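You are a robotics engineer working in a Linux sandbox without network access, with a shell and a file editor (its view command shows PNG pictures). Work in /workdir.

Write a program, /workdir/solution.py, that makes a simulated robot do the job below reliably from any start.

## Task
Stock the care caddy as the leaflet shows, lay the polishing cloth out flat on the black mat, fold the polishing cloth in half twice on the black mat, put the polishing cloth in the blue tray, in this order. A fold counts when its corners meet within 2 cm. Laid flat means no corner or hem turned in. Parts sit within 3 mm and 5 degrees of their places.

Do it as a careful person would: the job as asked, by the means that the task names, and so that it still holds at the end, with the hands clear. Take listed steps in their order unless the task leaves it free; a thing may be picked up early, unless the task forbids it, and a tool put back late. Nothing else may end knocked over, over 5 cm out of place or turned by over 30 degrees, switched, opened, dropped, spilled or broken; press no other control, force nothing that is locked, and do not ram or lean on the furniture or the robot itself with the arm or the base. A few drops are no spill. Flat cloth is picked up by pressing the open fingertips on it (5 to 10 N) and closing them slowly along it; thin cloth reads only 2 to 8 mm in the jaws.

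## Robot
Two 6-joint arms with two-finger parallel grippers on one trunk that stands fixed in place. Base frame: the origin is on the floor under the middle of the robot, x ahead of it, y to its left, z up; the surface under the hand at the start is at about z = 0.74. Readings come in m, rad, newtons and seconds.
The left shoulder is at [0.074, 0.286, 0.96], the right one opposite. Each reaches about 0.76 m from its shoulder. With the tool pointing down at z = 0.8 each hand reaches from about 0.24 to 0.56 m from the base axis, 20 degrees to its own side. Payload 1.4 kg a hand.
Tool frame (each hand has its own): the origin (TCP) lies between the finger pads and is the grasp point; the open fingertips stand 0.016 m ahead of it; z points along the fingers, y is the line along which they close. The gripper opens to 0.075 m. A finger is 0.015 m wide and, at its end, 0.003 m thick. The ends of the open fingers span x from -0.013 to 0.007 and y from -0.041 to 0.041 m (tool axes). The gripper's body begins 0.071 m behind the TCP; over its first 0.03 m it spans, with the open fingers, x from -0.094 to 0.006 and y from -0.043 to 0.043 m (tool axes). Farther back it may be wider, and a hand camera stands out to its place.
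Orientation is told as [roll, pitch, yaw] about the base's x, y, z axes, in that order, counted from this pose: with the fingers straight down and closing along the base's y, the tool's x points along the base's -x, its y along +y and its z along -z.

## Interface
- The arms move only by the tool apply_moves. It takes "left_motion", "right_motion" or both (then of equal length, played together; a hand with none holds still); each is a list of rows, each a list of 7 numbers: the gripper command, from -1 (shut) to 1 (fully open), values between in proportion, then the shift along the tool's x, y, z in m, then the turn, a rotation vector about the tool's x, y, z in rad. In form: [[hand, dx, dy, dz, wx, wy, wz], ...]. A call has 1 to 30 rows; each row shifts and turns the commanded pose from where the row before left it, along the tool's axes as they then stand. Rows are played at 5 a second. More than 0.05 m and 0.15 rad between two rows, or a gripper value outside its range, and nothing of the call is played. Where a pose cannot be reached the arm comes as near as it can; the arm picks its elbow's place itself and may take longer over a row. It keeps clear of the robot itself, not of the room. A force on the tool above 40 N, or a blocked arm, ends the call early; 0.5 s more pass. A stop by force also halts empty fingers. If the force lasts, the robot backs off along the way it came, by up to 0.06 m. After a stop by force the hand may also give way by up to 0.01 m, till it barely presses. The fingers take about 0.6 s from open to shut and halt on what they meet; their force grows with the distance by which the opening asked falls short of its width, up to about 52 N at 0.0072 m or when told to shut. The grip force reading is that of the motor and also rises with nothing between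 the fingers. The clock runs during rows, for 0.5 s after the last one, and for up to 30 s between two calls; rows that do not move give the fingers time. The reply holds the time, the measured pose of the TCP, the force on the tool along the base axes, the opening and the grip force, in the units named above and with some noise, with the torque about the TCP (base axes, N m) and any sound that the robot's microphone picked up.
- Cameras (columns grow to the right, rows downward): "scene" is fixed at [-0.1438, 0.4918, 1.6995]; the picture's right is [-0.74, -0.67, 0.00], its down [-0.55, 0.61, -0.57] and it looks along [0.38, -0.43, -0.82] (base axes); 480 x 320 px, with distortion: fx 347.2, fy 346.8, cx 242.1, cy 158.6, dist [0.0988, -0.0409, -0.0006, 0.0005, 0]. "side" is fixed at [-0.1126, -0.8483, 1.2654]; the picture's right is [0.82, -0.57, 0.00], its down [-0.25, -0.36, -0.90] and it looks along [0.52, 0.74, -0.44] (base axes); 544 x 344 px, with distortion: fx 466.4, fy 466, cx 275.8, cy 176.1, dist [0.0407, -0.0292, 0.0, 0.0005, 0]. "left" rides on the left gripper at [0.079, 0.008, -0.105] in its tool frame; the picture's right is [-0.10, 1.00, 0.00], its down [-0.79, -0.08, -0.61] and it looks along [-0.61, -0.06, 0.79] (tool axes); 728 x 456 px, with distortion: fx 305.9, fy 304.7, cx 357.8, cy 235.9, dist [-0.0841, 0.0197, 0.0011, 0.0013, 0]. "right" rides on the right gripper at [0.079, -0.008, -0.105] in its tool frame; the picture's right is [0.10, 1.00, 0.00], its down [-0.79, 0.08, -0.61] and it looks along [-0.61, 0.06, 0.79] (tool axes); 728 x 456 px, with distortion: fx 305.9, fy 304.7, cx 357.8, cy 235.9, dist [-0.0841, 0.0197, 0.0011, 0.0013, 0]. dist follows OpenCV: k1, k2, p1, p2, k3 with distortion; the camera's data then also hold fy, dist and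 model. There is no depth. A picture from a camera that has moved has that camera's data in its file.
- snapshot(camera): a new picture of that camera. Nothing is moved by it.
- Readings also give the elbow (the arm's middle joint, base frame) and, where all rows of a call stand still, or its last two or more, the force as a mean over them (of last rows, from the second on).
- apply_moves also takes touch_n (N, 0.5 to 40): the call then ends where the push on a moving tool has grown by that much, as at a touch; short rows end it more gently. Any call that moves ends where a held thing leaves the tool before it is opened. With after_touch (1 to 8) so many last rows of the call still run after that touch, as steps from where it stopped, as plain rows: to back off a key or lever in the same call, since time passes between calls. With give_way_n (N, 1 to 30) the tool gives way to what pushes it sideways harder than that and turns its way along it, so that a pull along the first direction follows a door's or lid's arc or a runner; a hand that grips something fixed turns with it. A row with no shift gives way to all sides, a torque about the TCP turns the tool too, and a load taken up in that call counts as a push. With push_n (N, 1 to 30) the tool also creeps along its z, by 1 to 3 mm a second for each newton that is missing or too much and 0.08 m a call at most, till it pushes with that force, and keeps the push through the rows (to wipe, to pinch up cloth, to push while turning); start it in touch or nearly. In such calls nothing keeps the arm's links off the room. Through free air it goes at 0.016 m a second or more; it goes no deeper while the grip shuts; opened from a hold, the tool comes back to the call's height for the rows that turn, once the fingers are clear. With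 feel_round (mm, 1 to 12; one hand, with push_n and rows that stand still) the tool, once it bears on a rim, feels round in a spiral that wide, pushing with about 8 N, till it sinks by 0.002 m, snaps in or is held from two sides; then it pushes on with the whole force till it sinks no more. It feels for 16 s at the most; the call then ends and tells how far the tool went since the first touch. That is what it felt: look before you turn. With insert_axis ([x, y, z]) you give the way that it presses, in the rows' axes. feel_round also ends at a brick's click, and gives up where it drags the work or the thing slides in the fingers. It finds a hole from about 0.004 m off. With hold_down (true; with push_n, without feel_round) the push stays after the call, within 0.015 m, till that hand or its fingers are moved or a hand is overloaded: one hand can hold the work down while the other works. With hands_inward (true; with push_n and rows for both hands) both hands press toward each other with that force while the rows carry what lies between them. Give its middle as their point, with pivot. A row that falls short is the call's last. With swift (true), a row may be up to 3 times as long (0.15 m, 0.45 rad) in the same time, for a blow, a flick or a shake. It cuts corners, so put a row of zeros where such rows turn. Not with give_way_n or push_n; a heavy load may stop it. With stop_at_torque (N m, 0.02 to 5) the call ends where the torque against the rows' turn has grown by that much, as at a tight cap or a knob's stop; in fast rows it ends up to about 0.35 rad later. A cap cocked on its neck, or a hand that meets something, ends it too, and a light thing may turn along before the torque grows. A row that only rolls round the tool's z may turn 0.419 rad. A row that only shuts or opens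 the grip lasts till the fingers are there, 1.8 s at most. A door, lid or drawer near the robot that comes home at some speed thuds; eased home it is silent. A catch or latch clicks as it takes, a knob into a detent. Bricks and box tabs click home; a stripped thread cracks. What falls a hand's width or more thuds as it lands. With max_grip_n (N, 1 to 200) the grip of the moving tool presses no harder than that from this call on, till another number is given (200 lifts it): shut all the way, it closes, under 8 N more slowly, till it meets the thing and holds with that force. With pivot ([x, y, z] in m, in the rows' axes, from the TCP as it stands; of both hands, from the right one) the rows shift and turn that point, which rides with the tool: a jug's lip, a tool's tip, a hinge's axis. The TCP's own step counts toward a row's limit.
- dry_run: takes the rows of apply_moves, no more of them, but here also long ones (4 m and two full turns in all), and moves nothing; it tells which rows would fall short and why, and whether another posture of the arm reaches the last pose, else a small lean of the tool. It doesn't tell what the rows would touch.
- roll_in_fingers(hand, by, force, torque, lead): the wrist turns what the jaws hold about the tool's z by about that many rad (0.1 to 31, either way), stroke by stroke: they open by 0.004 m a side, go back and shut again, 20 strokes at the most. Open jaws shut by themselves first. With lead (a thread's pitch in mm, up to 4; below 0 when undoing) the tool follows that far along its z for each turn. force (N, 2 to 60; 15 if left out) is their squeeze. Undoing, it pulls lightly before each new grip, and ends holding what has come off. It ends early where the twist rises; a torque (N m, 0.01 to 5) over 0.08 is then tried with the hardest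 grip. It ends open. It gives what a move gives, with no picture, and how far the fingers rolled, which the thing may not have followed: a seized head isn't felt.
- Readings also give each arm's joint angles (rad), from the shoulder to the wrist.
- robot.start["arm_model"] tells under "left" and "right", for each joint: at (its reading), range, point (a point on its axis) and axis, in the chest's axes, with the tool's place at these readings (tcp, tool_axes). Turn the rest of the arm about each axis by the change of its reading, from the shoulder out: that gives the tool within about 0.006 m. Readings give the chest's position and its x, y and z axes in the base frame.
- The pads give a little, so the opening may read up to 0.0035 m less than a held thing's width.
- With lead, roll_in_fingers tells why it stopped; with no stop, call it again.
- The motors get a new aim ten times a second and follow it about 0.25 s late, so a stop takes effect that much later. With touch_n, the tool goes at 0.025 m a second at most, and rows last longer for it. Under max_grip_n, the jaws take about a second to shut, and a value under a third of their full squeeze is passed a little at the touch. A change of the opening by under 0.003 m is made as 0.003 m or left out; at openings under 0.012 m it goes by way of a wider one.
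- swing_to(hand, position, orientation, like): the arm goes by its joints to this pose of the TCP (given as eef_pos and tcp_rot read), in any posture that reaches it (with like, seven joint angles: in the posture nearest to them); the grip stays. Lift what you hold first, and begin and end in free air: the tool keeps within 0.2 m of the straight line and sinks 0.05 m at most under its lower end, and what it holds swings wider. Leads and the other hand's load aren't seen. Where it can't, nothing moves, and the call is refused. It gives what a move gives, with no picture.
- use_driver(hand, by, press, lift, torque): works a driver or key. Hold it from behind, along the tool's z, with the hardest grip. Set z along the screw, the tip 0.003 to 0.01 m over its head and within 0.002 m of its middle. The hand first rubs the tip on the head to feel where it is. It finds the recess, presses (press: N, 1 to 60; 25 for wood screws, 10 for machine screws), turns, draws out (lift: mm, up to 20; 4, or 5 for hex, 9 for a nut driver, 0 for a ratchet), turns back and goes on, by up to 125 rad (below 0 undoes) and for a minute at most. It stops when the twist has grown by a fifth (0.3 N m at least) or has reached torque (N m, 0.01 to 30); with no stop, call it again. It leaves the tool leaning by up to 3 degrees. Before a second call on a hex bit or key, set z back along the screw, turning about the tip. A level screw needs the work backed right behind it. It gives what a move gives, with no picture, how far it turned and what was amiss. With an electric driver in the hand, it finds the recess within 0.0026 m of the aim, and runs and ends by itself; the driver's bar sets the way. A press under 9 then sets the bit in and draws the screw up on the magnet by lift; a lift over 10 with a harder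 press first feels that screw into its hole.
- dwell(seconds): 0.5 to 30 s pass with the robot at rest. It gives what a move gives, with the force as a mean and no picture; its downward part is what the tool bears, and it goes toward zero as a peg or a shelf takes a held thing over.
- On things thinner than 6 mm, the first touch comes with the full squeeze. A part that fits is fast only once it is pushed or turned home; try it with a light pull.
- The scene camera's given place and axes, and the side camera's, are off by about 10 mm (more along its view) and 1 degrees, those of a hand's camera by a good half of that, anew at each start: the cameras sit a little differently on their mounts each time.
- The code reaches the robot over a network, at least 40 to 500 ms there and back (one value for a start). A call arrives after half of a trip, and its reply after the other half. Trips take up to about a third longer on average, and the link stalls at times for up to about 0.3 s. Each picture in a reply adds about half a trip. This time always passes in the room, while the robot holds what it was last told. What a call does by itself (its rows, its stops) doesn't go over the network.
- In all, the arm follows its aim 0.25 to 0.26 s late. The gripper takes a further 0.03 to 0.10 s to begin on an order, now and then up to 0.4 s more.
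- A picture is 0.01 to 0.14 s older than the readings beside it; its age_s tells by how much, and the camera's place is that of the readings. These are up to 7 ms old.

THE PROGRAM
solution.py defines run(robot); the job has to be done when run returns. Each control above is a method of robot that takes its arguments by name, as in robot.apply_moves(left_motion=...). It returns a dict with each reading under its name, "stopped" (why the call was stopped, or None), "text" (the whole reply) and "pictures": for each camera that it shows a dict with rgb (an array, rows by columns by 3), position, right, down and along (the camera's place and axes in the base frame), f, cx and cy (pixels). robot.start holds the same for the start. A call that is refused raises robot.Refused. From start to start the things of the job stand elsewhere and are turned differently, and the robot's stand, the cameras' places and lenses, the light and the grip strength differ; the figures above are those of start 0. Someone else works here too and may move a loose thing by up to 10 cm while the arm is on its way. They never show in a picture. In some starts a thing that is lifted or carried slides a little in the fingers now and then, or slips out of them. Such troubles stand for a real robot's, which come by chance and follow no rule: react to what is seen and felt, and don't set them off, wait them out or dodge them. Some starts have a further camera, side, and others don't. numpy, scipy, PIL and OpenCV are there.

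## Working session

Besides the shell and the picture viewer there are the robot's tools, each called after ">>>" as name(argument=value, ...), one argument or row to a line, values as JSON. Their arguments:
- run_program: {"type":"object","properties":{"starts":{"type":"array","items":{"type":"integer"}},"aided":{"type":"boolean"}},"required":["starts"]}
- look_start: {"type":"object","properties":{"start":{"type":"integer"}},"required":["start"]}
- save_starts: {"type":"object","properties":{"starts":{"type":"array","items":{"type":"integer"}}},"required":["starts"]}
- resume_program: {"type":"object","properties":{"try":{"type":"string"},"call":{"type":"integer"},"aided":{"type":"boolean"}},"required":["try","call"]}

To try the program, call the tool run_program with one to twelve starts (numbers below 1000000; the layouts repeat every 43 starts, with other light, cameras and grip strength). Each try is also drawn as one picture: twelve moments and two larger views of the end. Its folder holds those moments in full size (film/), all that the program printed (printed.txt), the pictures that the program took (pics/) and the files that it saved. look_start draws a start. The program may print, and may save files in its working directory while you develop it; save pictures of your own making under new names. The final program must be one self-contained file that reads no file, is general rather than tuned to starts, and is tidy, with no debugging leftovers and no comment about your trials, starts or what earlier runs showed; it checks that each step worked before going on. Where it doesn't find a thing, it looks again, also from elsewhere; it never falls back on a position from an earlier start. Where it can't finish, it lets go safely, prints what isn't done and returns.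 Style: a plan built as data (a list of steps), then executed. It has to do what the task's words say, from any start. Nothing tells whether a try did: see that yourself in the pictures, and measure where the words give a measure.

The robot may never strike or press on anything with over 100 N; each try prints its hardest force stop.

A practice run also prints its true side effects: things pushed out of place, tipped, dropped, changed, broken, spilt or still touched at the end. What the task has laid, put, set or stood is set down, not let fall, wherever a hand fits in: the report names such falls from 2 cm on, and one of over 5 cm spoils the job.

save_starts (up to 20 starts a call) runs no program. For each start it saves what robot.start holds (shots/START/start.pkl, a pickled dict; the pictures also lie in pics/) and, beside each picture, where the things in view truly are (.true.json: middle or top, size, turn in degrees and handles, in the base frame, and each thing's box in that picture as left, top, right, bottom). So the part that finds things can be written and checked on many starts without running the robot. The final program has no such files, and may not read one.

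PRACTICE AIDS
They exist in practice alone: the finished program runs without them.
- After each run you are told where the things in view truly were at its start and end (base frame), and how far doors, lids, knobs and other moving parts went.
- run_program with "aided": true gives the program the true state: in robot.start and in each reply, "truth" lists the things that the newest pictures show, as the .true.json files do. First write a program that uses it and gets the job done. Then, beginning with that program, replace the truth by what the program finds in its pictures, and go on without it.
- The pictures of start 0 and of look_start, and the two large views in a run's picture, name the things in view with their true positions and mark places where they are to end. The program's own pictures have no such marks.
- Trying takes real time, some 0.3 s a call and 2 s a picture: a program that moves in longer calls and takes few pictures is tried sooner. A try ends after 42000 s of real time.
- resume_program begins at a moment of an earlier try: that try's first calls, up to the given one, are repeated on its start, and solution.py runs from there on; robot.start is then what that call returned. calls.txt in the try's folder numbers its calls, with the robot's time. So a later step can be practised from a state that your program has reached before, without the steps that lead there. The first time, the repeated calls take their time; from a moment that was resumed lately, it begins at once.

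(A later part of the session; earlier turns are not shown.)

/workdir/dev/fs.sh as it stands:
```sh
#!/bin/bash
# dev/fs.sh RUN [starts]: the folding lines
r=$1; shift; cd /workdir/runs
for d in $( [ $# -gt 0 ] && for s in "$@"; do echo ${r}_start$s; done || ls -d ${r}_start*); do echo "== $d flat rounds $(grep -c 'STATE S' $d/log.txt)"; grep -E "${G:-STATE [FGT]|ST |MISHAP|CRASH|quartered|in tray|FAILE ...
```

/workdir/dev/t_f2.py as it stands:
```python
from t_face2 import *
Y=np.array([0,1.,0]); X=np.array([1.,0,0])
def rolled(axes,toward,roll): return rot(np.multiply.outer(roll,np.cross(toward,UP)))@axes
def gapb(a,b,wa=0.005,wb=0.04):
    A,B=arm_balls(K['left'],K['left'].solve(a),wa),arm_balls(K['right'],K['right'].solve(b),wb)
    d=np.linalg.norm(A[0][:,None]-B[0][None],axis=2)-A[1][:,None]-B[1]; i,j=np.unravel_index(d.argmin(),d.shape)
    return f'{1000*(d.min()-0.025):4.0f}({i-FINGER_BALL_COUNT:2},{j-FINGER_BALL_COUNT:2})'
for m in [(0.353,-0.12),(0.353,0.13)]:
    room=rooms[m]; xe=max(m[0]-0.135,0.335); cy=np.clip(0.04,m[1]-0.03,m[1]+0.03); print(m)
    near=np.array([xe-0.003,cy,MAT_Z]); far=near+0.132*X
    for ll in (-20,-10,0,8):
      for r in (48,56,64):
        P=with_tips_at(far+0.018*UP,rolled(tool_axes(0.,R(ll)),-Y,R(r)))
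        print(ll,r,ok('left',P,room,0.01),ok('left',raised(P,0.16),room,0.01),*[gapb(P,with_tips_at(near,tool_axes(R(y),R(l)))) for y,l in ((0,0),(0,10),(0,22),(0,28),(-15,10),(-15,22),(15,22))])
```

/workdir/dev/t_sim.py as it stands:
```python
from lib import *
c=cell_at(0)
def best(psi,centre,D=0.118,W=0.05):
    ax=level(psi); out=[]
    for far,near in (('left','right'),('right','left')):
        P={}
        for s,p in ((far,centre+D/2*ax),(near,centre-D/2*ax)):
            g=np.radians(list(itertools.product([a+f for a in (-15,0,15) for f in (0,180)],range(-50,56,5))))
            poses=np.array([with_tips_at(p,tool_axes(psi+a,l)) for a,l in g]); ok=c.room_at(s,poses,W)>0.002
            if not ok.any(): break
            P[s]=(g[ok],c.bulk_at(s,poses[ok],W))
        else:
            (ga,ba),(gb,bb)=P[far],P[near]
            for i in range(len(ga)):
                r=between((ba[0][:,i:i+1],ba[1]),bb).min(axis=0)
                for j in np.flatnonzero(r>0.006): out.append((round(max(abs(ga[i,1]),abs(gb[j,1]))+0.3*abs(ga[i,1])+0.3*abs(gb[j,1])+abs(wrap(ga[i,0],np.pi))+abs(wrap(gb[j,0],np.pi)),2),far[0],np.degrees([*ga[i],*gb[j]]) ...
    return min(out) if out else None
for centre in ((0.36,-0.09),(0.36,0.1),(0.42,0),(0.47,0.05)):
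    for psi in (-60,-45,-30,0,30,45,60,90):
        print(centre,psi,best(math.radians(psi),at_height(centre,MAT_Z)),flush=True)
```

```bash
cd /workdir; G="TRY" N=200 dev/fs.sh 168 | cut -c1-220; grep -h TRY runs/16[567]*/log.txt | cut -c1-220 | head -20
```

```text
== 168_start19 flat rounds 17
[370] TRY 1 l lean 13 W 52 in 14 F 9 tilt -2,-23 slid [7,-7] | w 3.4 came [[27,17],[27,20]] ok | spans [288,282] off [3,-4] tails [[-111,133],[-112,123]]
[381] TRY 2 l lean 18 W 52 in 13 F 8 tilt -4,-21 slid [8,-4] | w 3.3 came [[22,16],[23,33]] BAD | spans [284,273] off [6,-7] tails [[-110,136],[-111,106]]
[394] TRY 3 l lean 14 W 52 in 10 F 6 tilt 0,-1 slid [3,-2] | w 3.4 came [[26,21],[28,27]] ok | spans [261,234] off [10,-16] tails [[-90,124],[-90,89]]
[409] TRY 4 l lean 15 W 52 in 15 F 8 tilt -4,-9 slid [6,-3] | w 3.6 came [[28,27],[33,30]] ok | spans [244,210] off [10,-18] tails [[-79,110],[-75,72]]
[559] TRY 1 l lean 11 W 52 in 12 F 8 tilt -1,-34 slid [10,-8] | w 3.3 came [[25,19],[28,21]] ok | spans [287,284] off [7,-4] tails [[-110,133],[-110,125]]
== 168_start217 flat rounds 28
== 168_start219 flat rounds 18
== 168_start235 flat rounds 17
[278] TRY 1 r lean 0 W 60 in 16 F 11 tilt 4,8 slid [0,-1] | w 3.6 came [[32,41],[28,20]] BAD | spans [288,287] off [-5,6] tails [[-116,99],[-113,126]]
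[290] TRY 2 r lean 0 W 44 in 10 F 10 tilt 3,13 slid [-1,1] | w 1.8 came [[15,15],[4,6]] BAD | spans [263,284] off [-13,14] tails [[-129,104],[-136,138]]
[301] TRY 3 r lean 5 W 52 in 20 F 10 tilt -0,3 slid [2,1] | w 3.6 came [[16,31],[22,18]] BAD | spans [252,283] off [-19,8] tails [[-124,81],[-125,118]]
[312] TRY 4 r lean 5 W 52 in 10 F 10 tilt -0,-1 slid [2,0] | w 3.6 came [[26,24],[23,16]] ok | spans [250,280] off [-19,15] tails [[-115,85],[-118,123]]
== 168_start241 flat rounds 14
== 168_start248 flat rounds 10
[160] TRY 1 l lean 13 W 52 in 2 F 13 tilt 0,-1 slid [3,-1] | w 0.0 came [[-1,-1],[-2,-2]] BAD | spans [274,271] off [3,-8] tails [[-102,174],[-109,166]]
[186] TRY 1 l lean 1 W 60 in 22 F 14 tilt -16,-48 slid [3,-5] | w 4.3 came [[28,14],[31,37]] BAD | spans [281,278] off [3,-7] tails [[-95,144],[-97,113]]
[199] TRY 2 l lean 4 W 44 in 24 F 10 tilt -10,-15 slid [0,0] | w 7.9 came [[15,18],[15,23]] ok | spans [281,254] off [12,-15] tails [[-110,138],[-111,105]]
[212] TRY 3 l lean 4 W 44 in 12 F 6 tilt 2,-4 slid [2,-1] | w 5.8 came [[17,18],[16,24]] ok | spans [281,254] off [13,-16] tails [[-105,142],[-108,106]]
[223] TRY 4 l lean 5 W 52 in 15 F 9 tilt 3,-2 slid [1,-1] | w 4.3 came [[19,19],[17,25]] ok | spans [282,255] off [12,-16] tails [[-105,139],[-110,103]]
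[406] TRY 1 l lean 5 W 60 in 10 F 7 tilt 2,-7 slid [2,-2] | w 8.5 came [[26,29],[28,30]] ok | spans [272,282] off [8,-10] tails [[-87,130],[-100,124]]
[421] TRY 2 l lean 10 W 44 in 11 F 11 tilt 1,-20 slid [4,-4] | w 1.9 came [[19,12],[21,19]] BAD | spans [264,273] off [9,-11] tails [[-87,146],[-100,133]]
[432] TRY 3 l lean 7 W 60 in 22 F 7 tilt 0,-10 slid [1,-1] | w 4.3 came [[33,33],[36,35]] ok | spans [249,255] off [9,-13] tails [[-69,114],[-82,102]]
[443] TRY 4 l lean 9 W 52 in 15 F 10 tilt 2,-7 slid [2,-2] | w 5.3 came [[26,24],[27,28]] ok | spans [237,244] off [10,-13] tails [[-66,121],[-83,107]]
== 168_start254 flat rounds 15
== 168_start256 flat rounds 13
[164] TRY 1 l lean 12 W 52 in 23 F 12 tilt -1,-19 slid [8,-5] | w 2.9 came [[14,24],[14,49]] BAD | spans [287,281] off [4,-3] tails [[-125,124],[-125,93]]
[175] TRY 2 l lean 14 W 44 in 20 F 9 tilt -6,-11 slid [3,-1] | w 2.9 came [[22,22],[23,16]] ok | spans [280,256] off [10,-12] tails [[-111,126],[-110,107]]
[186] TRY 3 l lean 20 W 44 in 11 F 5 tilt -13,-15 slid [2,-1] | w 5.8 came [[14,16],[21,19]] ok | spans [274,267] off [7,-10] tails [[-116,128],[-116,111]]
[197] TRY 4 l lean 25 W 52 in 12 F 6 tilt -18,-32 slid [6,-5] | w 2.3 came [[21,16],[21,23]] BAD | spans [282,259] off [18,-4] tails [[-117,128],[-109,106]]
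[208] TRY 5 l lean 25 W 52 in 14 F 8 tilt -11,-24 slid [5,-5] | w 3.2 came [[27,20],[30,23]] ok | spans [280,259] off [19,-6] tails [[-108,127],[-100,106]]
== 168_start3 flat rounds 12
[156] TRY 1 l lean 4 W 60 in 12 F 5 tilt -0,1 slid [1,-1] | w 8.6 came [[23,28],[19,23]] ok | spans [284,285] off [-5,10] tails [[-117,117],[-111,132]]
[167] TRY 2 l lean 4 W 44 in 23 F 14 tilt -3,-12 slid [1,-2] | w 6.7 came [[16,21],[16,20]] ok | spans [280,285] off [-7,8] tails [[-123,120],[-118,132]]
[178] TRY 3 l lean 6 W 44 in 11 F 4 tilt -2,-5 slid [2,-1] | w 5.4 came [[15,20],[13,16]] ok | spans [269,272] off [-6,8] tails [[-116,118],[-112,131]]
[189] TRY 4 l lean 8 W 52 in 16 F 10 tilt 1,-9 slid [2,1] | w 3.5 came [[17,29],[17,24]] ok | spans [276,283] off [-7,9] tails [[-120,110],[-115,127]]
== 168_start4 flat rounds 16
[292] TRY 1 l lean 4 W 60 in 17 F 12 tilt -2,-13 slid [2,-2] | w 7.6 came [[34,31],[36,32]] ok | spans [286,283] off [-3,1] tails [[-106,115],[-102,113]]
[304] TRY 2 l lean 2 W 60 in 20 F 12 tilt -1,-11 slid [0,-3] | w 3.3 came [[29,29],[33,29]] ok | spans [270,266] off [-3,1] tails [[-105,107],[-98,106]]
[315] TRY 3 l lean 5 W 52 in 13 F 11 tilt -5,-20 slid [1,-3] | w 8.6 came [[24,14],[23,23]] ok | spans [280,276] off [-2,1] tails [[-111,131],[-109,121]]
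[326] TRY 4 l lean 5 W 52 in 15 F 10 tilt -1,-15 slid [2,-4] | w 3.3 came [[24,14],[23,31]] BAD | spans [278,268] off [2,-4] tails [[-108,132],[-108,106]]
[337] TRY 5 l lean 7 W 52 in 12 F 9 tilt -1,-13 slid [2,-2] | w 4.3 came [[25,14],[25,20]] ok | spans [278,251] off [10,-14] tails [[-107,132],[-108,98]]
== 168_start5 flat rounds 11
[190] TRY 1 r lean 12 W 60 in 21 F 7 tilt 1,9 slid [3,1] | w 3.4 came [[26,19],[35,37]] BAD | spans [285,285] off [1,6] tails [[-127,112],[-112,102]]
[201] TRY 2 r lean 0 W 52 in 15 F 10 tilt 2,14 slid [1,1] | w 7.3 came [[18,20],[20,17]] ok | spans [282,268] off [6,6] tails [[-130,114],[-114,116]]
[212] TRY 3 r lean 4 W 60 in 10 F 6 tilt 3,1 slid [1,0] | w 2.7 came [[20,21],[22,33]] BAD | spans [282,271] off [5,8] tails [[-131,110],[-115,100]]
[223] TRY 4 r lean 4 W 52 in 13 F 8 tilt 3,10 slid [3,2] | w 3.2 came [[18,17],[20,16]] ok | spans [282,264] off [6,6] tails [[-131,116],[-114,114]]
== 168_start7 flat rounds 15
[215] TRY 1 l lean 12 W 60 in 13 F 14 tilt 0,-21 slid [8,-6] | w 3.7 came [[30,31],[31,32]] ok | spans [281,282] off [-4,-2] tails [[-109,111],[-110,109]]
[226] TRY 2 l lean 4 W 52 in 24 F 13 tilt -2,-14 slid [2,-2] | w 8.5 came [[22,18],[22,16]] ok | spans [264,260] off [-2,-1] tails [[-112,112],[-111,111]]
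[237] TRY 3 l lean 14 W 44 in 8 F 5 tilt -6,-14 slid [4,-2] | w 2.3 came [[22,15],[25,17]] BAD | spans [260,258] off [-2,-1] tails [[-99,124],[-96,120]]
[248] TRY 4 l lean 9 W 52 in 12 F 7 tilt -2,-17 slid [5,-4] | w 2.8 came [[25,6],[24,8]] BAD | spans [255,249] off [-1,-1] tails [[-98,126],[-97,120]]
[259] TRY 5 l lean 12 W 52 in 15 F 8 tilt -6,-15 slid [5,-3] | w 8.5 came [[20,10],[17,14]] BAD | spans [265,259] off [-1,-2] tails [[-102,133],[-104,124]]
[271] TRY 6 l lean 15 W 52 in 16 F 9 tilt 3,-12 slid [5,-4] | w 3.2 came [[27,12],[28,12]] BAD | spans [251,249] off [-2,-4] tails [[-88,124],[-90,119]]
[282] TRY 7 l lean 15 W 52 in 11 F 6 tilt -6,-15 slid [6,-2] | w 3.0 came [[35,17],[36,18]] BAD | spans [260,258] off [-2,-3] tails [[-84,124],[-85,119]]
[545] TRY 1 l lean 5 W 52 in 14 F 9 tilt -2,-11 slid [2,-3] | w 2.1 came [[23,20],[22,19]] BAD | spans [265,288] off [1,-15] tails [[-98,123],[-126,120]]
[556] TRY 2 l lean 4 W 52 in 16 F 12 tilt -3,-22 slid [1,-3] | w 3.9 came [[22,14],[18,15]] ok | spans [254,277] off [3,-16] tails [[-95,122],[-127,117]]
[169 t330.0 r2411] TRY 0 r lean 14 W 38 in 15 F 12 step 4 | inside 13 F 11.0 tilt 4,21 slid [7,6] | w 2.7 in [[22,11],[21,11]] spans [286,283] off [-5,1] z [[7,1],[8,2]]
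[185 t352.3 r2661] TRY 1 r lean 0 W 38 in 9 F 12 step 9 | inside 9 F 10.8 tilt 2,28 slid [0,3] | w 2.2 in [[11,13],[19,13]] lifted w 2.1 [[8,17],[15,16]] spans [273,273] off [-6,2] z [[8,1],[9,2]]
[218 t415.9 r3112] TRY 0 r lean 0 W 52 in 15 F 12 step 9 | inside 14 F 11.1 tilt 2,5 slid [0,1] | w 8.7 in [[24,22],[26,22]] spans [287,282] off [-1,7] z [[6,1],[8,5]]
[159 t291.6 r115] TRY 1 r lean 3 W 52 in 17 F 12 tilt 2,10 slid [1,2] | w 3.8 came [[21,20],[30,18]] ok | spans [285,285] off [-5,0] tails [[-127,117],[-118,119]]
[159 t291.7 r118] TRY 1 r lean 4 W 52 in 16 F 12 tilt 5,16 slid [2,3] | w 3.6 came [[20,23],[29,21]] ok | spans [286,286] off [-5,0] tails [[-126,117],[-118,119]]
```

```bash
cd /workdir; for d in runs/1{44,45,46,47,48,49,50,51,59,60,61,62,63,66,67}_*; do o=$(grep -E "STATE [FGT]|ST far" $d/log.txt | grep -B2 -A1 -E "STATE G.* at " | sed -E 's/^\[([0-9]+) [^]]*\] +/\1 /; s/STATE //; s/open [0-9.]+ //; s/sides \[[0-9,]*\] //' | cut -c1-175); [ -n "$o" ] && echo "== $d" && echo "$o"; done
```

```text
== runs/144_start5
158 Fr area 0.0421 fill 0.987 dent 1 yaw -0 box [146,292] mat 1 MEET {21:10,30:4} z [7,1,2,9]
183 Gr area 0.0282 fill 0.952 dent 3 yaw -1 box [154,192] mat 1 at [[-6,-53,7],[4,64,32],[5,41,17],[-3,-53,9]] MAX 120 xy 117
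205 Tr area 0.0278 fill 0.938 dent 3 yaw -1 box [157,189] mat 1 at [[-8,-47,7],[8,52,10],[5,44,8],[-5,-47,9]] MAX 100 xy 100 tray [174,490] mid [93,-396] top 0.761
== runs/145_start5
158 Fr area 0.0421 fill 0.987 dent 1 yaw -0 box [146,292] mat 1 MEET {21:10,30:4} z [7,1,2,9]
189 Gr area 0.0217 fill 0.969 dent 1 yaw -1 box [152,148] mat 1 at [[-2,-7,1],[2,8,10],[0,5,9],[1,-7,3]] MAX 18 xy 16
213 Tr area 0.0226 fill 0.922 dent 3 yaw -5 box [151,163] mat 0 at [[0,-14,4],[10,31,6],[-12,-1,9],[1,-16,6]] MAX 48 xy 48 tray [85,104] mid [-4,-20] top 0.777
== runs/146_start5
158 Fr area 0.0421 fill 0.987 dent 1 yaw -0 box [146,292] mat 1 MEET {21:10,30:4} z [7,1,2,9]
193 Gr area 0.0221 fill 0.953 dent 12 yaw 0 box [157,148] mat 1 at [[-7,2,1],[6,5,7],[6,-8,4],[-4,1,3]] MAX 17 xy 16
214 Tr area 0.0220 fill 0.911 dent 10 yaw -3 box [163,148] mat 0 at [[-9,-2,1],[13,16,6],[3,-9,6],[-7,-4,3]] MAX 29 xy 28 tray [86,90] mid [-3,15] top 0.774
== runs/148_start5
194 Gr area 0.0206 fill 0.912 dent 8 yaw 0 box [161,140] mat 1 at [[-8,-18,5],[5,35,29],[6,0,32],[-4,-18,7]] MAX 60 xy 55
216 Tr area 0.0216 fill 0.938 dent 5 yaw -4 box [156,148] mat 0 at [[-5,1,1],[8,8,6],[-1,-8,6],[-3,-1,3]] MAX 18 xy 18 tray [88,90] mid [-6,18] top 0.767
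== runs/149_start5
197 Gr area 0.0221 fill 0.962 dent 2 yaw 3 box [153,150] mat 1 at [[-3,6,1],[-6,-7,5],[8,-6,4],[1,6,3]] MAX 17 xy 16
== runs/151_start13
301 F11 area 0.0416 fill 0.978 dent 2 yaw 0 box [146,291] mat 1 MEET {10:8,32:7} z [15,13,1,6]
333 G12 area 0.0197 fill 0.960 dent 4 yaw -15 box [153,134] mat 0 at [[12,25,24],[5,29,17],[-9,-29,1],[-9,-24,4]] MAX 62 xy 60
351 T13 area 0.0204 fill 0.919 dent 6 yaw 10 box [158,141] mat 0 at [[-1,28,21],[-9,29,17],[5,-31,1],[4,-27,3]] MAX 64 xy 62 tray [84,89] mid [2,11] top 0.77
== runs/151_start15
210 F9 area 0.0427 fill 0.988 dent 2 yaw -0 box [148,292] mat 1 MEET {21:2,30:4} z [6,3,1,3]
241 G10 area 0.0213 fill 0.978 dent 1 yaw -29 box [148,148] mat 0 at [[2,-6,1],[-9,-2,13],[10,14,28],[-1,-7,-1]] MAX 37 xy 25
259 T11 area 0.0216 fill 0.911 dent 8 yaw 2 box [155,153] mat 0 at [[0,-6,7],[-7,-6,17],[8,16,12],[-1,-5,3]] MAX 27 xy 27 tray [103,98] mid [25,22] top 0.765
== runs/151_start18
229 F10 area 0.0423 fill 0.982 dent 1 yaw 0 box [147,293] mat 1 MEET {10:8,32:15} z [3,1,1,14]
262 G11 area 0.0217 fill 0.960 dent 3 yaw -8 box [152,149] mat 1 at [[10,-20,2],[8,-26,1],[19,-7,12],[-36,52,4]] MAX 90 xy 90
281 T12 area 0.0210 fill 0.912 dent 9 yaw 12 box [165,139] mat 0 at [[15,-19,3],[15,-25,1],[24,13,3],[-54,31,10]] MAX 89 xy 89 tray [88,211] mid [4,-131] top 0.774
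== runs/151_start19
141 F6 area 0.0420 fill 0.978 dent 5 yaw 2 box [147,293] mat 1 MEET {10:4,32:2} z [1,4,3,2]
176 G7 area 0.0213 fill 0.977 dent 1 yaw -22 box [148,147] mat 0 at [[16,33,22],[1,7,27],[-9,-20,2],[-8,-19,1]] MAX 62 xy 58
194 T8 area 0.0213 fill 0.945 dent 2 yaw 10 box [151,150] mat 0 at [[1,7,12],[-5,-8,7],[1,-1,2],[2,1,1]] MAX 17 xy 16 tray [83,95] mid [7,21] top 0.764
== runs/151_start20
186 F6 area 0.0413 fill 0.969 dent 2 yaw -1 box [146,293] mat 1 MEET {10:6,32:3} z [20,15,1,1]
219 G7 area 0.0196 fill 0.902 dent 2 yaw -22 box [150,145] mat 1 at [[-14,-16,12],[1,26,30],[8,-4,1],[6,-7,2]] MAX 48 xy 45
237 T8 area 0.0207 fill 0.943 dent 3 yaw 4 box [150,147] mat 0 at [[0,-11,2],[-11,-2,10],[5,6,1],[6,5,2]] MAX 20 xy 18 tray [85,80] mid [-6,-2] top 0.769
== runs/151_start21
197 F9 area 0.0421 fill 0.975 dent 3 yaw -1 box [148,292] mat 1 MEET {10:2,32:8} z [3,5,9,1]
232 G10 area 0.0213 fill 0.929 dent 5 yaw -12 box [154,148] mat 1 at [[12,42,14],[6,11,31],[-10,-25,11],[-8,-27,1]] MAX 73 xy 72
250 T11 area 0.0220 fill 0.940 dent 8 yaw 9 box [157,150] mat 0 at [[2,14,18],[-3,8,9],[-1,-11,9],[1,-10,1]] MAX 29 xy 25 tray [89,78] mid [-11,-4] top 0.764
== runs/159_start5
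146 Fr area 0.0424 fill 0.988 dent 1 yaw -1 box [147,291] mat 1 MEET {21:8,30:2} z [7,1,3,8] xy [[52,-148],[62,137],[54,137],[50,-149]]
180 ST far 0:[7,-127,5] 1:[14,121,1] 2:[7,124,2] 3:[6,-128,7] z 9 w [22] top 24 F [ 1. -1. -1.]
201 Gr area 0.0217 fill 0.914 dent 8 yaw 4 box [155,153] mat 0 at [[-3,-5,33],[10,-9,15],[2,8,18],[-8,5,21]] MAX 24 xy 23
== runs/160_start5
149 Fr area 0.0424 fill 0.986 dent 1 yaw -0 box [147,292] mat 1 MEET {21:9,30:2} z [7,1,3,9] xy [[53,-148],[63,137],[54,137],[52,-149]]
196 ST far 0:[-1,-129,7] 1:[19,120,1] 2:[14,120,3] 3:[-1,-127,8] z 26 w [21] top 36 F [-2.  2. -0.]
220 Gr area 0.0216 fill 0.948 dent 2 yaw -0 box [154,148] mat 1 at [[2,-2,9],[-4,-6,2],[-1,7,1],[4,2,11]] MAX 14 xy 13
== runs/161_start5
149 Fr area 0.0424 fill 0.986 dent 1 yaw -0 box [147,292] mat 1 MEET {21:9,30:2} z [7,1,3,9] xy [[53,-148],[63,137],[54,137],[52,-149]]
179 ST far 0:[5,-130,7] 1:[17,117,1] 2:[12,118,3] 3:[6,-128,8] z 29 w [21] top 38 F [-1.  1. -1.]
201 Gr area 0.0212 fill 0.956 dent 2 yaw -1 box [149,149] mat 1 at [[-2,-6,7],[-3,-8,1],[5,13,3],[1,2,9]] MAX 22 xy 22
223 Tr area 0.0215 fill 0.967 dent 2 yaw 1 box [148,150] mat 0 at [[-2,-7,7],[-3,-8,1],[4,10,2],[2,4,11]] MAX 19 xy 19 tray [76,80] mid [0,-4] top 0.768
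== runs/162_start31
230 F8 area 0.0424 fill 0.957 dent 6 yaw 0 box [146,303] mat 1 MEET {10:3,32:4} z [6,7,5,1] xy [[74,-137],[76,-134],[72,148],[72,149]]
241 ST far 0:[21,-119,6] 1:[24,-115,6] 2:[29,130,6] 3:[26,135,2] z 16 w [22] top 26 F [ 0. -2. -0.]
263 G9 area 0.0212 fill 0.937 dent 7 yaw -10 box [154,147] mat 1 at [[2,-8,7],[7,1,7],[-2,4,1],[-7,2,2]] MAX 14 xy 13
== runs/162_start7
187 F8 area 0.0429 fill 0.985 dent 2 yaw -0 box [149,293] mat 1 MEET {21:8,30:9} z [1,1,9,10] xy [[69,136],[69,-149],[70,-148],[71,139]]
198 ST far 0:[29,119,1] 1:[24,-128,1] 2:[26,-127,5] 3:[31,121,9] z 17 w [23] top 26 F [ 1. -1. -1.]
221 G9 area 0.0215 fill 0.957 dent 2 yaw -5 box [156,144] mat 1 at [[-4,-3,4],[7,4,5],[6,0,11],[-9,-1,1]] MAX 17 xy 16
== runs/162_start8
227 F10 area 0.0418 fill 0.981 dent 1 yaw -0 box [145,293] mat 1 MEET {21:17,30:17} z [1,1,17,18] xy [[67,146],[67,-141],[65,-135],[68,142]]
238 ST far 0:[24,130,1] 1:[19,-128,1] 2:[32,-101,17] 3:[25,125,19] z 28 w [16] top 33 F [-0. -0. -1.]
259 G11 area 0.0196 fill 0.780 dent 28 yaw -1 box [151,166] mat 0 at [[-27,-27,15],[-22,-16,26],[41,4,9],[9,40,1]] MAX 77 xy 76
481 F20 area 0.0416 fill 0.974 dent 2 yaw -1 box [147,291] mat 1 MEET {21:3,30:13} z [1,12,15,14] xy [[69,144],[63,-138],[64,-139],[70,140]]
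492 ST far 0:[30,124,1] 1:[18,-125,11] 2:[22,-120,14] 3:[30,120,14] z 19 w [18] top 27 F [ 0.  1. -1.]
513 G21 area 0.0208 fill 0.762 dent 38 yaw -8 box [155,176] mat 1 at [[-25,-34,6],[-22,-3,22],[39,-1,9],[10,36,1]] MAX 78 xy 78
== runs/163_start5
149 Fr area 0.0424 fill 0.986 dent 1 yaw -0 box [147,292] mat 1 MEET {21:9,30:2} z [7,1,3,9] xy [[53,-148],[63,137],[54,137],[52,-149]]
159 ST far 0:[13,-128,6] 1:[28,115,1] 2:[20,117,3] 3:[13,-126,8] z 19 w [41] top 29 F [-0.  0. -0.] true [44,44]
182 Gr area 0.0215 fill 0.937 dent 3 yaw -12 box [151,152] mat 0 at [[-3,-4,9],[7,-3,1],[-2,5,1],[-3,2,11]] MAX 15 xy 12
== runs/167_start5
149 Fr area 0.0424 fill 0.981 dent 1 yaw -0 box [148,292] mat 1 MEET {21:9,30:2} z [7,1,3,9] xy [[53,-148],[63,137],[54,137],[52,-149]]
161 ST far 0:[13,-127,7] 1:[20,116,1] 2:[12,118,3] 3:[17,-119,8] z 14 w [36] top 25 F [-2. -0. -0.]
179 Gr area 0.0220 fill 0.948 dent 2 yaw 6 box [154,150] mat 1 at [[-3,-7,9],[-1,-5,3],[0,3,2],[5,10,10]] MAX 19 xy 19
```

```bash
cd /workdir; wc -l dev/fake.py dev/t_sim.py dev/x_smoke2.py dev/t_f2.py dev/t_end.py; cat dev/fake.py | cut -c1-220; cat dev/t_end.py | cut -c1-220; cat dev/mk.sh
```

```text
  42 dev/fake.py
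  20 dev/t_sim.py
  18 dev/x_smoke2.py
  14 dev/t_f2.py
  18 dev/t_end.py
 112 total
"""kinematic stand-in for the robot, to catch slips in the code before a real run"""
import sys,pickle,json,glob,os,numpy as np,importlib.util
s=int(sys.argv[1]); os.makedirs(f'/tmp/fake/start{s}',exist_ok=True); os.chdir(f'/tmp/fake/start{s}')
sp=importlib.util.spec_from_file_location('solution','/workdir/solution.py'); S=importlib.util.module_from_spec(sp); sys.modules['solution']=S; sp.loader.exec_module(S)
st=pickle.load(open(f'/workdir/shots/{s}/start.pkl','rb')); th={}
for f in glob.glob(f'/workdir/shots/{s}/pics/*.true.json'):
    for t in json.load(open(f))['things']: th[t['name']]=t
st['truth']=list(th.values())
class R:
    Refused=RuntimeError; start=st
    def __init__(s):
        s.K={k:S.Kinematics(st,k) for k in S.SIDES}; s.p={k:s.K[k].first for k in S.SIDES}; s.q={k:s.K[k].solve(s.p[k]) for k in S.SIDES}; s.r=dict(st); s.t=0
        for k in S.SIDES: s.K[k].range[2,0]=0.38
    def apply_moves(s,**kw):
        for k in S.SIDES:
            for row in kw.get(k+'_motion',[]):
                assert np.linalg.norm(row[1:4])<=0.05 and np.linalg.norm(row[4:])<=0.15 and abs(row[0])<=1,row
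                s.p[k]=s.p[k]@S.nudge(np.array(row[1:])); q=s.K[k].solve(s.p[k])
                if not s.K[k].allows(q): print('unreachable row',k,s.p[k][:3,3].round(3),q.round(2),S._STATE['calls'])
                else: s.q[k]=q
                s.r[k+'_gripper_width']=max(0.003,(row[0]+1)/2*0.075)
            s.r[k+'_eef_pos']=s.p[k][:3,3]; s.r[k+'_tcp_rot']=S.Rotation.from_matrix(s.p[k][:3,:3]@S.FINGERS_DOWN).as_euler('xyz'); s.r[k+'_joint angles']=np.insert(s.q[k],2,0)
        s.t+=0.6+0.2*max(len(v) for k,v in kw.items() if 'motion' in k); s.r['t']=round(s.t,1); s.r.pop('arm_model',None)
        return dict(s.r)
    def snapshot(s,camera):
        pic=dict(st['pictures'].get(camera,st['pictures']['scene']))
        if camera in S.SIDES:
            v=S.View(pic); v.pose=s.p[camera]@S.inverse(s.K[camera].first)@v.told
            pic.update(position=v.pose[:3,3],right=v.pose[:3,0],down=v.pose[:3,1],along=v.pose[:3,2])
            if not hasattr(s,'rays'): s.rays=v.local_rays(np.stack(np.meshgrid(np.arange(v.width),np.arange(v.height)),-1))
            r=s.rays@v.pose[:3,:3].T; P=v.pose[:3,3]+r*((0.744-v.pose[2,3])/np.minimum(r[...,2:],-1e-6))
            im=np.zeros((v.height,v.width,3),np.uint8); im[:]=(110,150,120); m=np.array(th['black mat']['top'])
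            im[(abs(P-m)[...,:2]<S.MAT_HALF).all(-1)]=(110,110,115)
            if S._STATE.get('fake') is not None:
                k=np.array(S._STATE['fake']); im[np.all([np.cross(b-a,P[...,:2]-a)>0 for a,b in zip(k,np.roll(k,-1,0))],axis=0)]=(240,200,90)
            elif S._STATE.get('tag')!='survey':
                im[(abs(P-m)[...,:2]<[0.11,0.14]).all(-1)]=(240,200,90); im[(abs(P-th['polishing cloth']['centre'])[...,:2]<0.06).all(-1)]=(240,200,90)
            pic['rgb']=im
            if str(S._STATE.get('tag')).startswith('over'): S._STATE['truth']['polishing cloth']['own_corners']=(m+np.array([[1,1,0],[1,-1,0],[-1,-1,0],[-1,1,0]])*[0.11,0.14,0]).round(3).tolist()
        return dict(pictures={camera:pic},stopped=None)
    def dry_run(s,**kw): return dict(text='all rows can be reached')
S.run(R()); print(open('log.txt').read()[-int(sys.argv[2]) if len(sys.argv)>2 else -1200:])
from t_face2 import *
Y=np.array([0,1.,0])
def fac(point,inward,roll,lean=0.17,yaw=0.0): return with_tips_at(point, rot(np.multiply.outer(roll, np.cross(inward, UP))) @ tool_axes(yaw, lean))
for m in sorted(rooms):
    room=rooms[m]; xe=max(m[0]-0.135,0.31); o=f'{m} xe {xe:.3f}'
    for side,sg in (('left',1),('right',-1)):
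        cy=np.clip(sg*0.06,m[1]-0.03,m[1]+0.03); inw=-sg*Y; W=0.045
        good=[]
        for r in range(30,70,5):
          for lean in (0.17,0,0.35):
            lift=(W/2+0.003)*(math.sin(R(r))*UP+math.cos(R(r))*inw)
            if all(ok(side,fac(np.array([xe+dx,cy+sg*0.142,MAT_Z])+lift+d*inw+0.004*UP,inw,R(r),lean),room,W)==2 for dx in (0.055,0.10) for d in (-0.02,0.02)): good.append(r)
        o+=f' | {side} grip {max(good) if good else "-"} end'
        end=np.array([xe+0.115,cy-sg*0.118,MAT_Z+0.014])
        for lean in (0,10,20,30,40):
            rel=[r for r in range(-45,60,5) if all(ok(side,fac(end+z*UP,inw,R(r),R(lean)),room,0.02)==2 for z in (0,0.03))]
            o+=f" {min(rel) if rel else '-':>3}"
    print(o)
#!/bin/bash
cd /workdir; cat src/*.py "$@" > solution.py; python3 -m py_compile solution.py && wc -l solution.py; python3 dev/undefined.py; date
```

```bash
cd /workdir; cat src/f_cell.py; sed -n 1,187p src/b_motion.py
```

```text
class Cell:
    """The robot in true coordinates: moves, pictures and the lie of the table."""

    def __init__(self, robot):
        self.rig = Rig(robot)
        self.hands = self.rig.hands
        self.calibration = Calibration(self.rig)
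        self.arms = self.calibration.arms
        self.room = Room()
        self.mat = self.tray = self.caddy = None

    def pose(self, side):
        return self.arms[side].now()

    def tips(self, side):
        return tips_of(self.pose(side))

    def radial(self, side, point):
        return heading(np.asarray(point[:2]) - self.hands[side].arm.base[:2])

    def balls(self, side, poses, width):
        arm = self.hands[side].arm
        return arm_balls(arm, arm.solve(poses), width)

    def bulk(self, side, q, width):
        """The arm's balls both where it truly is and where the robot takes it to be, at one posture or several."""
        model = self.arms[side]
        q = np.atleast_2d(q)
        return arm_balls(model.arm, np.stack([q, q - model.bend(model.loads(q.mean(axis=0)), model.errors)]), width)

    def bulk_at(self, side, poses, width):
        return self.bulk(side, self.hands[side].arm.solve(np.array(poses)), width)

    def room_at(self, side, poses, width, skip=()):
        """How much room the arm has at a pose, or at each of several; -1 where it cannot get there."""
        arm = self.hands[side].arm
        q = arm.solve(poses)
        return np.where(self.arms[side].allows(q), self.room.clearance(arm_balls(arm, q, width), skip), -1.0)

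    def leaning(self, side, point, axes, least=0.0, width=0.0):
        """The pose with the fingertips at this point that leans out from these axes no more than it must."""
        leans = least + np.radians(np.arange(0, 86, 5))
        poses = with_tips_at(point, rot(np.outer(leans, level(self.radial(side, point) - math.pi / 2))) @ axes)
        fitting = np.flatnonzero(self.room_at(side, poses, width) > 0.004)
        return poses[fitting[0]] if len(fitting) else None

    def above(self, side, pose, height):
        """A pose drawn back from this one by that height, leaning out if the arm's reach asks for it."""
        back = -height * unit(pose[:3, 2] - UP)
        found = self.leaning(side, tips_of(pose) + back, pose[:3, :3])
        return self.hands[side].arm.nearest(shifted(pose, back)) if found is None else found

    def stance(self, side, point, yaw=None, least=0.0):
        yaw = self.radial(side, point) if yaw is None else yaw
        pose = self.leaning(side, np.array(point, float), tool_axes(yaw), least)
        if pose is None:
            raise Hindered(f"the {side} hand cannot reach {np.round(point, 2)}")
        return pose

    def home(self, side):
        middle = 0.0 if self.mat is None else self.mat.place[1]
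        return self.stance(side, [0.27, middle + self.hands[side].sign * 0.42, 0.98])

    def move(self, goals, grips=None, **options):
        """Moves the hands to true poses, or through lists of them. Returns why it stopped early, or None."""
        readings = {side: [self.arms[side].reading_for(pose) for pose in (goal if isinstance(goal, list) else [goal])]
                    for side, goal in goals.items()}
        return self.rig.go(readings, grips, **options)

    def can(self, ways, width):
        """Whether the robot itself would let the hands through these poses; a hand with none goes home."""
        paths = {}
        for side in SIDES:
            way = ways.get(side, [self.home(side)])
            point = tips_of(way[0])
            way = [self.stance(side, [max(point[0], 0.28), point[1], max(point[2], 0.88)])] + way
            paths[side] = [(self.arms[side].reading_for(pose), grip_for(width)) for pose in way]
        return self.rig.foresee(paths)

    def shift(self, shifts, grips=None, **options):
        return self.rig.go({side: shifted(self.hands[side].goal, by) for side, by in shifts.items()}, grips, **options)

    def bend(self, side, changes, **options):
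        """Turns joints by each of these changes in turn, leaving the others where friction holds them."""
        hand = self.hands[side]
        return self.rig.go({side: list(hand.arm.forward(hand.arm.solve(hand.goal) + np.array(changes)))}, **options)

    def ground(self, point):
        return MAT_Z if np.all(np.abs(apply(inverse(level_frame(self.mat.place)), point)[:2]) < MAT_HALF) else TABLE_Z

    def set_grips(self, grips, rows=1):
        paths = {}
        for side, grip in grips.items():
            hand = self.hands[side]
            paths[side] = [(hand.goal, g) for g in np.linspace(hand.grip, grip, rows + 1)[1:]]
        return self.rig.play(paths)

    def sweep(self, side, poses):
        """The arm's postures all along its way, by its joints, through these poses."""
        q = self.hands[side].arm.solve(np.array(poses))
        return np.vstack([np.linspace(a, b, 12) for a, b in zip(q, q[1:])])

    def way(self, side, start, goal, width):
        """The shortest of a few ways between two poses that keeps clear of the room."""
        ways = [[goal]]
        for height in (0.86, 0.92, 0.98):
            up, over = [self.leaning(side, at_height(tips_of(pose), max(height, tips_of(pose)[2])), pose[:3, :3], width=width)
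                        for pose in (start, goal)]
            ways += [[pose for pose in via if pose is not None] + [goal] for via in ([up], [over], [up, over])]
        ways.append(ways[-1][:1] + [self.home(side)] + ways[-1][1:])
        rooms = []
        for way in ways:
            room = self.room.clearance(arm_balls(self.hands[side].arm, self.sweep(side, [start] + way), width))
            if room.min() > min(0.02, room[0], room[-1]) - 0.002:
                return way
            rooms.append(room.min())
        return ways[int(np.argmax(rooms))]

    def schedule(self, goals, widths):
        """Stages, each a way for one hand or both, that take the hands to their goals clear of each other."""
        orders = [[goals]] + [[{side: goals[side]} for side in order] for order in (list(goals), list(goals)[::-1])]
        for side in SIDES:
            orders.append([{side: self.home(side)}] + [{s: goals[s]} for s in (other_side(side), side) if s in goals])
        tried = []
        for order in orders:
            now, stages, room = {side: self.pose(side) for side in SIDES}, [], []
            for stage in order:
                ways = {side: self.way(side, now[side], goal, widths[side]) for side, goal in stage.items()}
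                legs = max(len(way) for way in ways.values())
                ends = {**now, **stage}
                sweeps = [self.sweep(side, ([now[side]] + ways.get(side, []) + [ends[side]] * legs)[:legs + 1]) for side in SIDES]
                room += list(between(*[self.bulk(side, q, widths[side]) for side, q in zip(SIDES, sweeps)]).min(axis=0))
                now = ends
                stages.append(ways)
            if min(room) > min(0.015, room[0], room[-1]) - 0.002:
                return stages
            tried.append((min(room), stages))
        return max(tried, key=lambda t: t[0])[1]

    def travel(self, goals, widths=None, speed=0.25, rest=0):
        """Takes the hands through free air to these poses, with their fingers at these widths."""
        grips = {side: grip_for(width) for side, width in (widths or {}).items()}
        for _ in range(3):
            spans = {side: max(hand.width, (widths or {}).get(side, 0.0)) for side, hand in self.hands.items()}
            for stage in self.schedule(goals, spans):
                if self.move(stage, grips, speed=speed, rest=rest, by_joints=True, persist=True):
                    self.shift({side: [0, hand.sign * 0.03, 0.02] for side, hand in self.hands.items()})
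                    break
            if all(np.dot(gap(self.pose(side), goal), (1, 0.2)) < 0.03 for side, goal in goals.items()):
                return
        raise Hindered("a hand could not get to where it was sent")

    def withdraw(self):
        self.travel({side: self.home(side) for side in SIDES}, dict.fromkeys(SIDES, OPEN_WIDTH))

    def is_withdrawn(self):
        return all(gap(self.pose(side), self.home(side))[0] < 0.04 for side in SIDES)

    def look(self, side):
        view = self.arms[side].adopt(View(self.rig.picture(side)))
        other = other_side(side)
        view.hide_balls(*self.balls(other, self.pose(other), self.hands[other].width))
        view.hide_ledge(TRUNK_X + 0.006, TRUNK_Z)
        return view

    def look_at(self, side, point, back, height, yaw=0.0):
        """A picture taken with the open hand this far short of a point, at this height over the table."""
        point = at_height(point, TABLE_Z + height) - back * level(yaw)
        with contextlib.suppress(Hindered):
            self.travel({side: self.stance(side, [max(point[0], 0.25), *point[1:]], yaw)}, {side: OPEN_WIDTH}, rest=1)
        return self.look(side)

    def learn(self, views, landmarks, reaches=(12, 6, 3)):
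        """Fits the arms' errors anew, with what these pictures show of the landmarks."""
        for view in views:
            for landmark in landmarks:
                seen = sight(view, landmark, landmark.place, reaches, [0.01] * 3 + [0.02] * 3)
                if seen and seen[2] > 0.5:
                    self.calibration.note(view, landmark, *seen[:2], landmark.place)
        self.calibration.refit()
        for view in views:
            self.arms[view.side].settle(view)

    def find(self, kind, side, views, hidden=False):
        """The tray or the caddy, on this hand's side of the mat; looks from other places if these pictures do not show it."""
        centre = self.mat.place[:2] + [0.0, self.hands[side].sign * 0.34]
        stances = [(0.03, 0.28, 0.0), (0.1, 0.3, 0.5), (0.1, 0.3, -0.5), (-0.08, 0.24, 0.0)]
        while True:
            score, found = max([(0.0, None)] + [locate(view, kind, centre, 0.19, 30, hidden) for view in views], key=lambda f: f[0])
            if score > 0.3:
                self.room.things[kind.name] = (Rim if kind is Tray else Block)(*found.box())
                return found
            if not stances:
                raise Trouble(f"the {kind.name} was not found")
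            views, hidden = [self.look_at(side, centre, *stances.pop(0))], False

    def find_mat(self):
        views = [self.arms[side].adopt(View(self.rig.robot.start["pictures"][side])) for side in SIDES]
        for side in SIDES + (None,):
            score, place = max((match_rectangle(view, Mat, (0.42, 0.0), 0.25) for view in views), key=lambda m: m[0])
            if score > 0.9:
                self.mat = Mat(place)
                return views
            if side is None:
                raise Trouble("the black mat was not found")
            sign = self.hands[side].sign
            views.append(self.look_at(side, [0.4, sign * 0.12], 0.08, 0.3, -sign * 0.5))

    def survey(self):
        """Finds the mat, learns both arms' errors from views of it, and finds what stands round it."""
        views = self.find_mat()
        middle = self.mat.place
        for back, out, z, lean, turn in [(0.10, 0.20, 0.95, 0, -45), (0.12, 0.13, 1.06, 15, -10),
                                         (0.16, 0.14, 0.93, 0, 30), (-0.02, 0.20, 0.95, 0, -55)]:
            goals = {}
            for side, hand in self.hands.items():
                point = [max(middle[0] - back, 0.27), middle[1] + hand.sign * out, z - 0.016]
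                yaw = self.radial(side, point) + hand.sign * math.radians(turn)
                goals[side] = self.stance(side, point, yaw, math.radians(lean))
            self.travel(goals, rest=1)
            views += [self.look(side) for side in SIDES]
        for view in views:
            score, place = match_rectangle(view, Mat, middle, 0.06)
            seen = score > 0.9 and sight(view, self.mat, place, (25, 14, 8, 4, 3), [0.02] * 3 + [0.05] * 3)
            if seen and seen[2] > 0.5:
                self.calibration.note(view, self.mat, *seen[:2], place)
        self.learn(views, [])
        self.calibration.sightings.clear()
        self.learn(views, [self.mat])
        score, foot = match_leaflet(views, self.mat)
        if score < 0.4:
            score, foot = match_leaflet(views + [self.look_at("right", middle, 0.08, 0.3, 0.0)], self.mat)
        if score >= 0.4:
            sheet = frame(rot(foot[2] * UP) @ rot([0, 0.32, 0]), at_height(foot, TABLE_Z))
            self.room.things["leaflet"] = Block(sheet @ frame(np.eye(3), [0.045, 0, 0.14]), (0.05, LEAFLET_WIDTH / 2 + 0.02, 0.15))
        for side, hand in self.hands.items():
            beside = frame(np.eye(3), [0.5, self.mat.place[1] + hand.sign * 0.79, 0.72])
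            self.room.things[side + " bench"] = Block(beside, (0.4, 0.2, 0.1))
        self.tray = self.find(Tray, "left", views)
        self.caddy = self.find(Caddy, "right", views)


class Trouble(Exception):
    """A step that cannot be finished."""


class Hindered(Trouble):
    """A move that the arms could not make."""


class Hand:
    """What one hand was last told, and what it last read."""

    FRICTION = np.array([0.0035, 0.010, 0.011, 0.007, 0.005, 0.006])

    def __init__(self, start, side):
        self.side = side
        self.sign = 1.0 if side == "left" else -1.0
        self.arm = Kinematics(start, side)
        self.read(start)
        self.goal = self.arm.first.copy()
        self.aim = self.arm.first.copy()
        self.lead = np.zeros(6)
        self.grip = 1.0

    def read(self, reply):
        name = self.side
        self.q = np.array(reply[name + "_joint angles"], float)[Kinematics.JOINTS]
        axes = Rotation.from_euler("xyz", reply[name + "_tcp_rot"]).as_matrix() @ FINGERS_DOWN
        self.pose = frame(axes, reply[name + "_eef_pos"])
        self.width = reply[name + "_gripper_width"]
        self.force = np.array(reply.get(name + "_mean force", reply[name + "_ft_force"]), float)

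    def allow_for(self, error):
        """Takes it that the hand stands this far off its goal, so that the next move makes up for it."""
        self.goal, self.aim = shifted(self.goal, error), shifted(self.aim, error)

    def commands(self, path):
        """For each (pose, grip): the pose to command, led by as much as the joints trail, and that lead."""
        q, lead, result = self.arm.solve(self.goal), self.lead, []
        for pose, _ in path:
            new = self.arm.solve(pose)
            lead = np.clip(lead + 12 * (new - q), -self.FRICTION, self.FRICTION)
            q = new
            result.append((self.arm.forward(q + lead) @ inverse(self.arm.forward(q)) @ pose, lead))
        return result


def grip_for(width):
    return float(np.clip(2 * width / OPEN_WIDTH - 1, -1, 1))


def gap(a, b):
    """Distance and angle between two poses."""
    return np.linalg.norm(a[:3, 3] - b[:3, 3]), np.linalg.norm(rotvec(a[:3, :3].T @ b[:3, :3]))


class Rig:
    """Turns poses in the robot's readings into rows, and keeps track of the commanded poses."""

    def __init__(self, robot):
        self.robot = robot
        self.hands = {side: Hand(robot.start, side) for side in SIDES}
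        self.reply = robot.start
        self.rows_played = self.legs_left = 0

    def take(self, reply):
        self.reply = reply
        for hand in self.hands.values():
            hand.read(reply)
        return reply

    def play(self, paths, **options):
        """Plays lists of (pose, grip), one row each. Returns why it stopped early, or None."""
        count = max(len(path) for path in paths.values())
        for first in range(0, count, 30):
            motions, parts = {}, {}
            for side, path in paths.items():
                hand = self.hands[side]
                part = [(hand.arm.nearest(pose), grip) for pose, grip in (path + path[-1:] * count)[first:min(first + 30, count)]]
                parts[side] = [(*row, *command) for row, command in zip(part, hand.commands(part))]
                rows, last = [], hand.aim
                for _, grip, aim, _ in parts[side]:
                    step = inverse(last) @ aim
                    six = np.r_[step[:3, 3], rotvec(step[:3, :3])]
                    six /= max(1.0, np.linalg.norm(six[:3]) / 0.049, np.linalg.norm(six[3:]) / 0.148)
                    rows.append([float(v) for v in (grip, *six)])
                    last = last @ nudge(six)
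                parts[side][-1] = (*parts[side][-1][:2], last, parts[side][-1][3])
                motions[side + "_motion"] = rows
            reply = self.take(self.robot.apply_moves(**motions, **options))
            why = reply["stopped"] or " ".join(reply[key] for key in reply if "out of reach" in key)
            row = re.search(r"row (\d+)", why)
            played = int(row[1]) - 1 if row else min(29, count - first - 1)
            astray = [self.follow(self.hands[side], part[min(played, len(part) - 1)], options) for side, part in parts.items()]
            if why or any(astray):
                self.rows_played = first + played
                return why or "a hand fell short of its path"
        return None

    def follow(self, hand, row, options):
        """Works out where a call that ended in this row left the commanded pose; true if the hand is far off it."""
        hand.goal, hand.grip, hand.aim, hand.lead = row
        distance, angle = gap(hand.goal, hand.pose)
        astray = angle > 0.1 or (distance > 0.03 + max(hand.force[2], 0.0) / 500 and "push_n" not in options)
        if astray or self.reply["stopped"] or any(key.startswith(hand.side) and "out of reach" in key for key in self.reply):
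            hand.goal, hand.aim, hand.lead = hand.pose.copy(), hand.pose.copy(), np.zeros(6)
        elif "push_n" in options:
            along = hand.goal[:3, 2]
            off = along * (along @ (hand.pose[:3, 3] - hand.goal[:3, 3]))
            hand.goal, hand.aim = shifted(hand.goal, off), shifted(hand.aim, off + 0.002 * along)
        return astray

    def route(self, goals, grips=None, speed=0.2, by_joints=False):
        """Rows that take the hands together through their lists of poses, and the leg that each row is on."""
        paths, legs = {side: [] for side in goals}, []
        last = {side: self.hands[side].goal for side in goals}
        for leg in range(max(len(goal) for goal in goals.values())):
            ends = {side: goal[min(leg, len(goal) - 1)] for side, goal in goals.items()}
            curves = {side: self.curve(self.hands[side], last[side], end, by_joints) for side, end in ends.items()}
            rows = 1
            for curve in curves.values():
                poses = [curve(s) for s in np.linspace(0, 1, 7)]
                distance, angle = 6 * np.max([gap(a, b) for a, b in zip(poses, poses[1:])], axis=0)
                rows = max(rows, math.ceil(distance / min(0.035, speed / 5) - 1e-6), math.ceil(angle / 0.11))
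            for side, curve in curves.items():
                grip = (grips or {}).get(side, self.hands[side].grip)
                paths[side] += [(curve((i + 1) / rows), grip) for i in range(rows)]
            legs += [leg] * rows
            last = ends
        return paths, legs

    @staticmethod
    def curve(hand, a, b, by_joints):
        """The way from pose a to b: straight where the arm can do that, else by its joints."""
        qa, qb = hand.arm.solve(a), hand.arm.solve(b)
        if by_joints or not hand.arm.allows(hand.arm.solve(blend(a, b, 0.5))):
            return lambda s: hand.arm.forward(qa + s * (qb - qa))
        return lambda s: blend(a, b, s)

    def go(self, goals, grips=None, speed=0.2, rest=0, by_joints=False, persist=False, **options):
        """Moves through the poses; with persist, on to the end even if something slips from a hand."""
        goals = {side: goal if isinstance(goal, list) else [goal] for side, goal in goals.items()}
        paths, legs = self.route(goals, grips, speed, by_joints)
        stopped = self.play({side: path + path[-1:] * rest for side, path in paths.items()}, **options)
        leg = legs[min(self.rows_played, len(legs) - 1)]
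        self.legs_left = legs[-1] - leg if stopped else 0
        if persist and stopped and "left the tool" in stopped:
            return self.go({side: goal[min(leg, len(goal) - 1):] for side, goal in goals.items()},
                           grips, speed, rest, by_joints, persist, **options)
        if not stopped and not options:
            for side in goals:
                hand = self.hands[side]
                if hand.pose[2, 3] > MAT_Z + 0.1:
                    turn = rot(0.2 * rotvec(hand.pose[:3, :3] @ hand.goal[:3, :3].T))
                    hand.aim = frame(turn @ hand.aim[:3, :3], hand.aim[:3, 3] + 0.3 * (hand.pose[:3, 3] - hand.goal[:3, 3]))
        return stopped

    def trim(self, sides, within=0.0015, tries=3):
        """Works the hands onto their goals against the joints' friction."""
        for _ in range(tries):
            paths = {}
            for side in sides:
                hand = self.hands[side]
                error = hand.pose[:3, 3] - hand.goal[:3, 3]
                if np.linalg.norm(error) > within and hand.force[2] < 5:
                    paths[side] = [(hand.goal, hand.grip)]
                    hand.allow_for(error)
            if not paths or self.play(paths):
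                return

    def foresee(self, paths):
        """Whether the robot finds every (pose, grip) of these lists in reach, once it has got to the first."""
        motions, count = {}, max(len(path) for path in paths.values())
        for side, path in paths.items():
            path = (path + path[-1:] * count)[:count]
            steps = [inverse(a) @ b for a, (b, _) in zip([self.hands[side].aim] + [pose for pose, _ in path], path)]
            motions[side + "_motion"] = [[float(v) for v in (grip, *step[:3, 3], *rotvec(step[:3, :3]))]
                                         for step, (_, grip) in zip(steps, path)]
        try:
            text = self.robot.dry_run(**motions)["text"]
        except self.robot.Refused:
            return False
        return all(rows.strip() == "1" for rows in re.findall(r"fall short: row ([\d, ]+)", text))

    def picture(self, camera):
        return self.robot.snapshot(camera=camera)["pictures"][camera]
```

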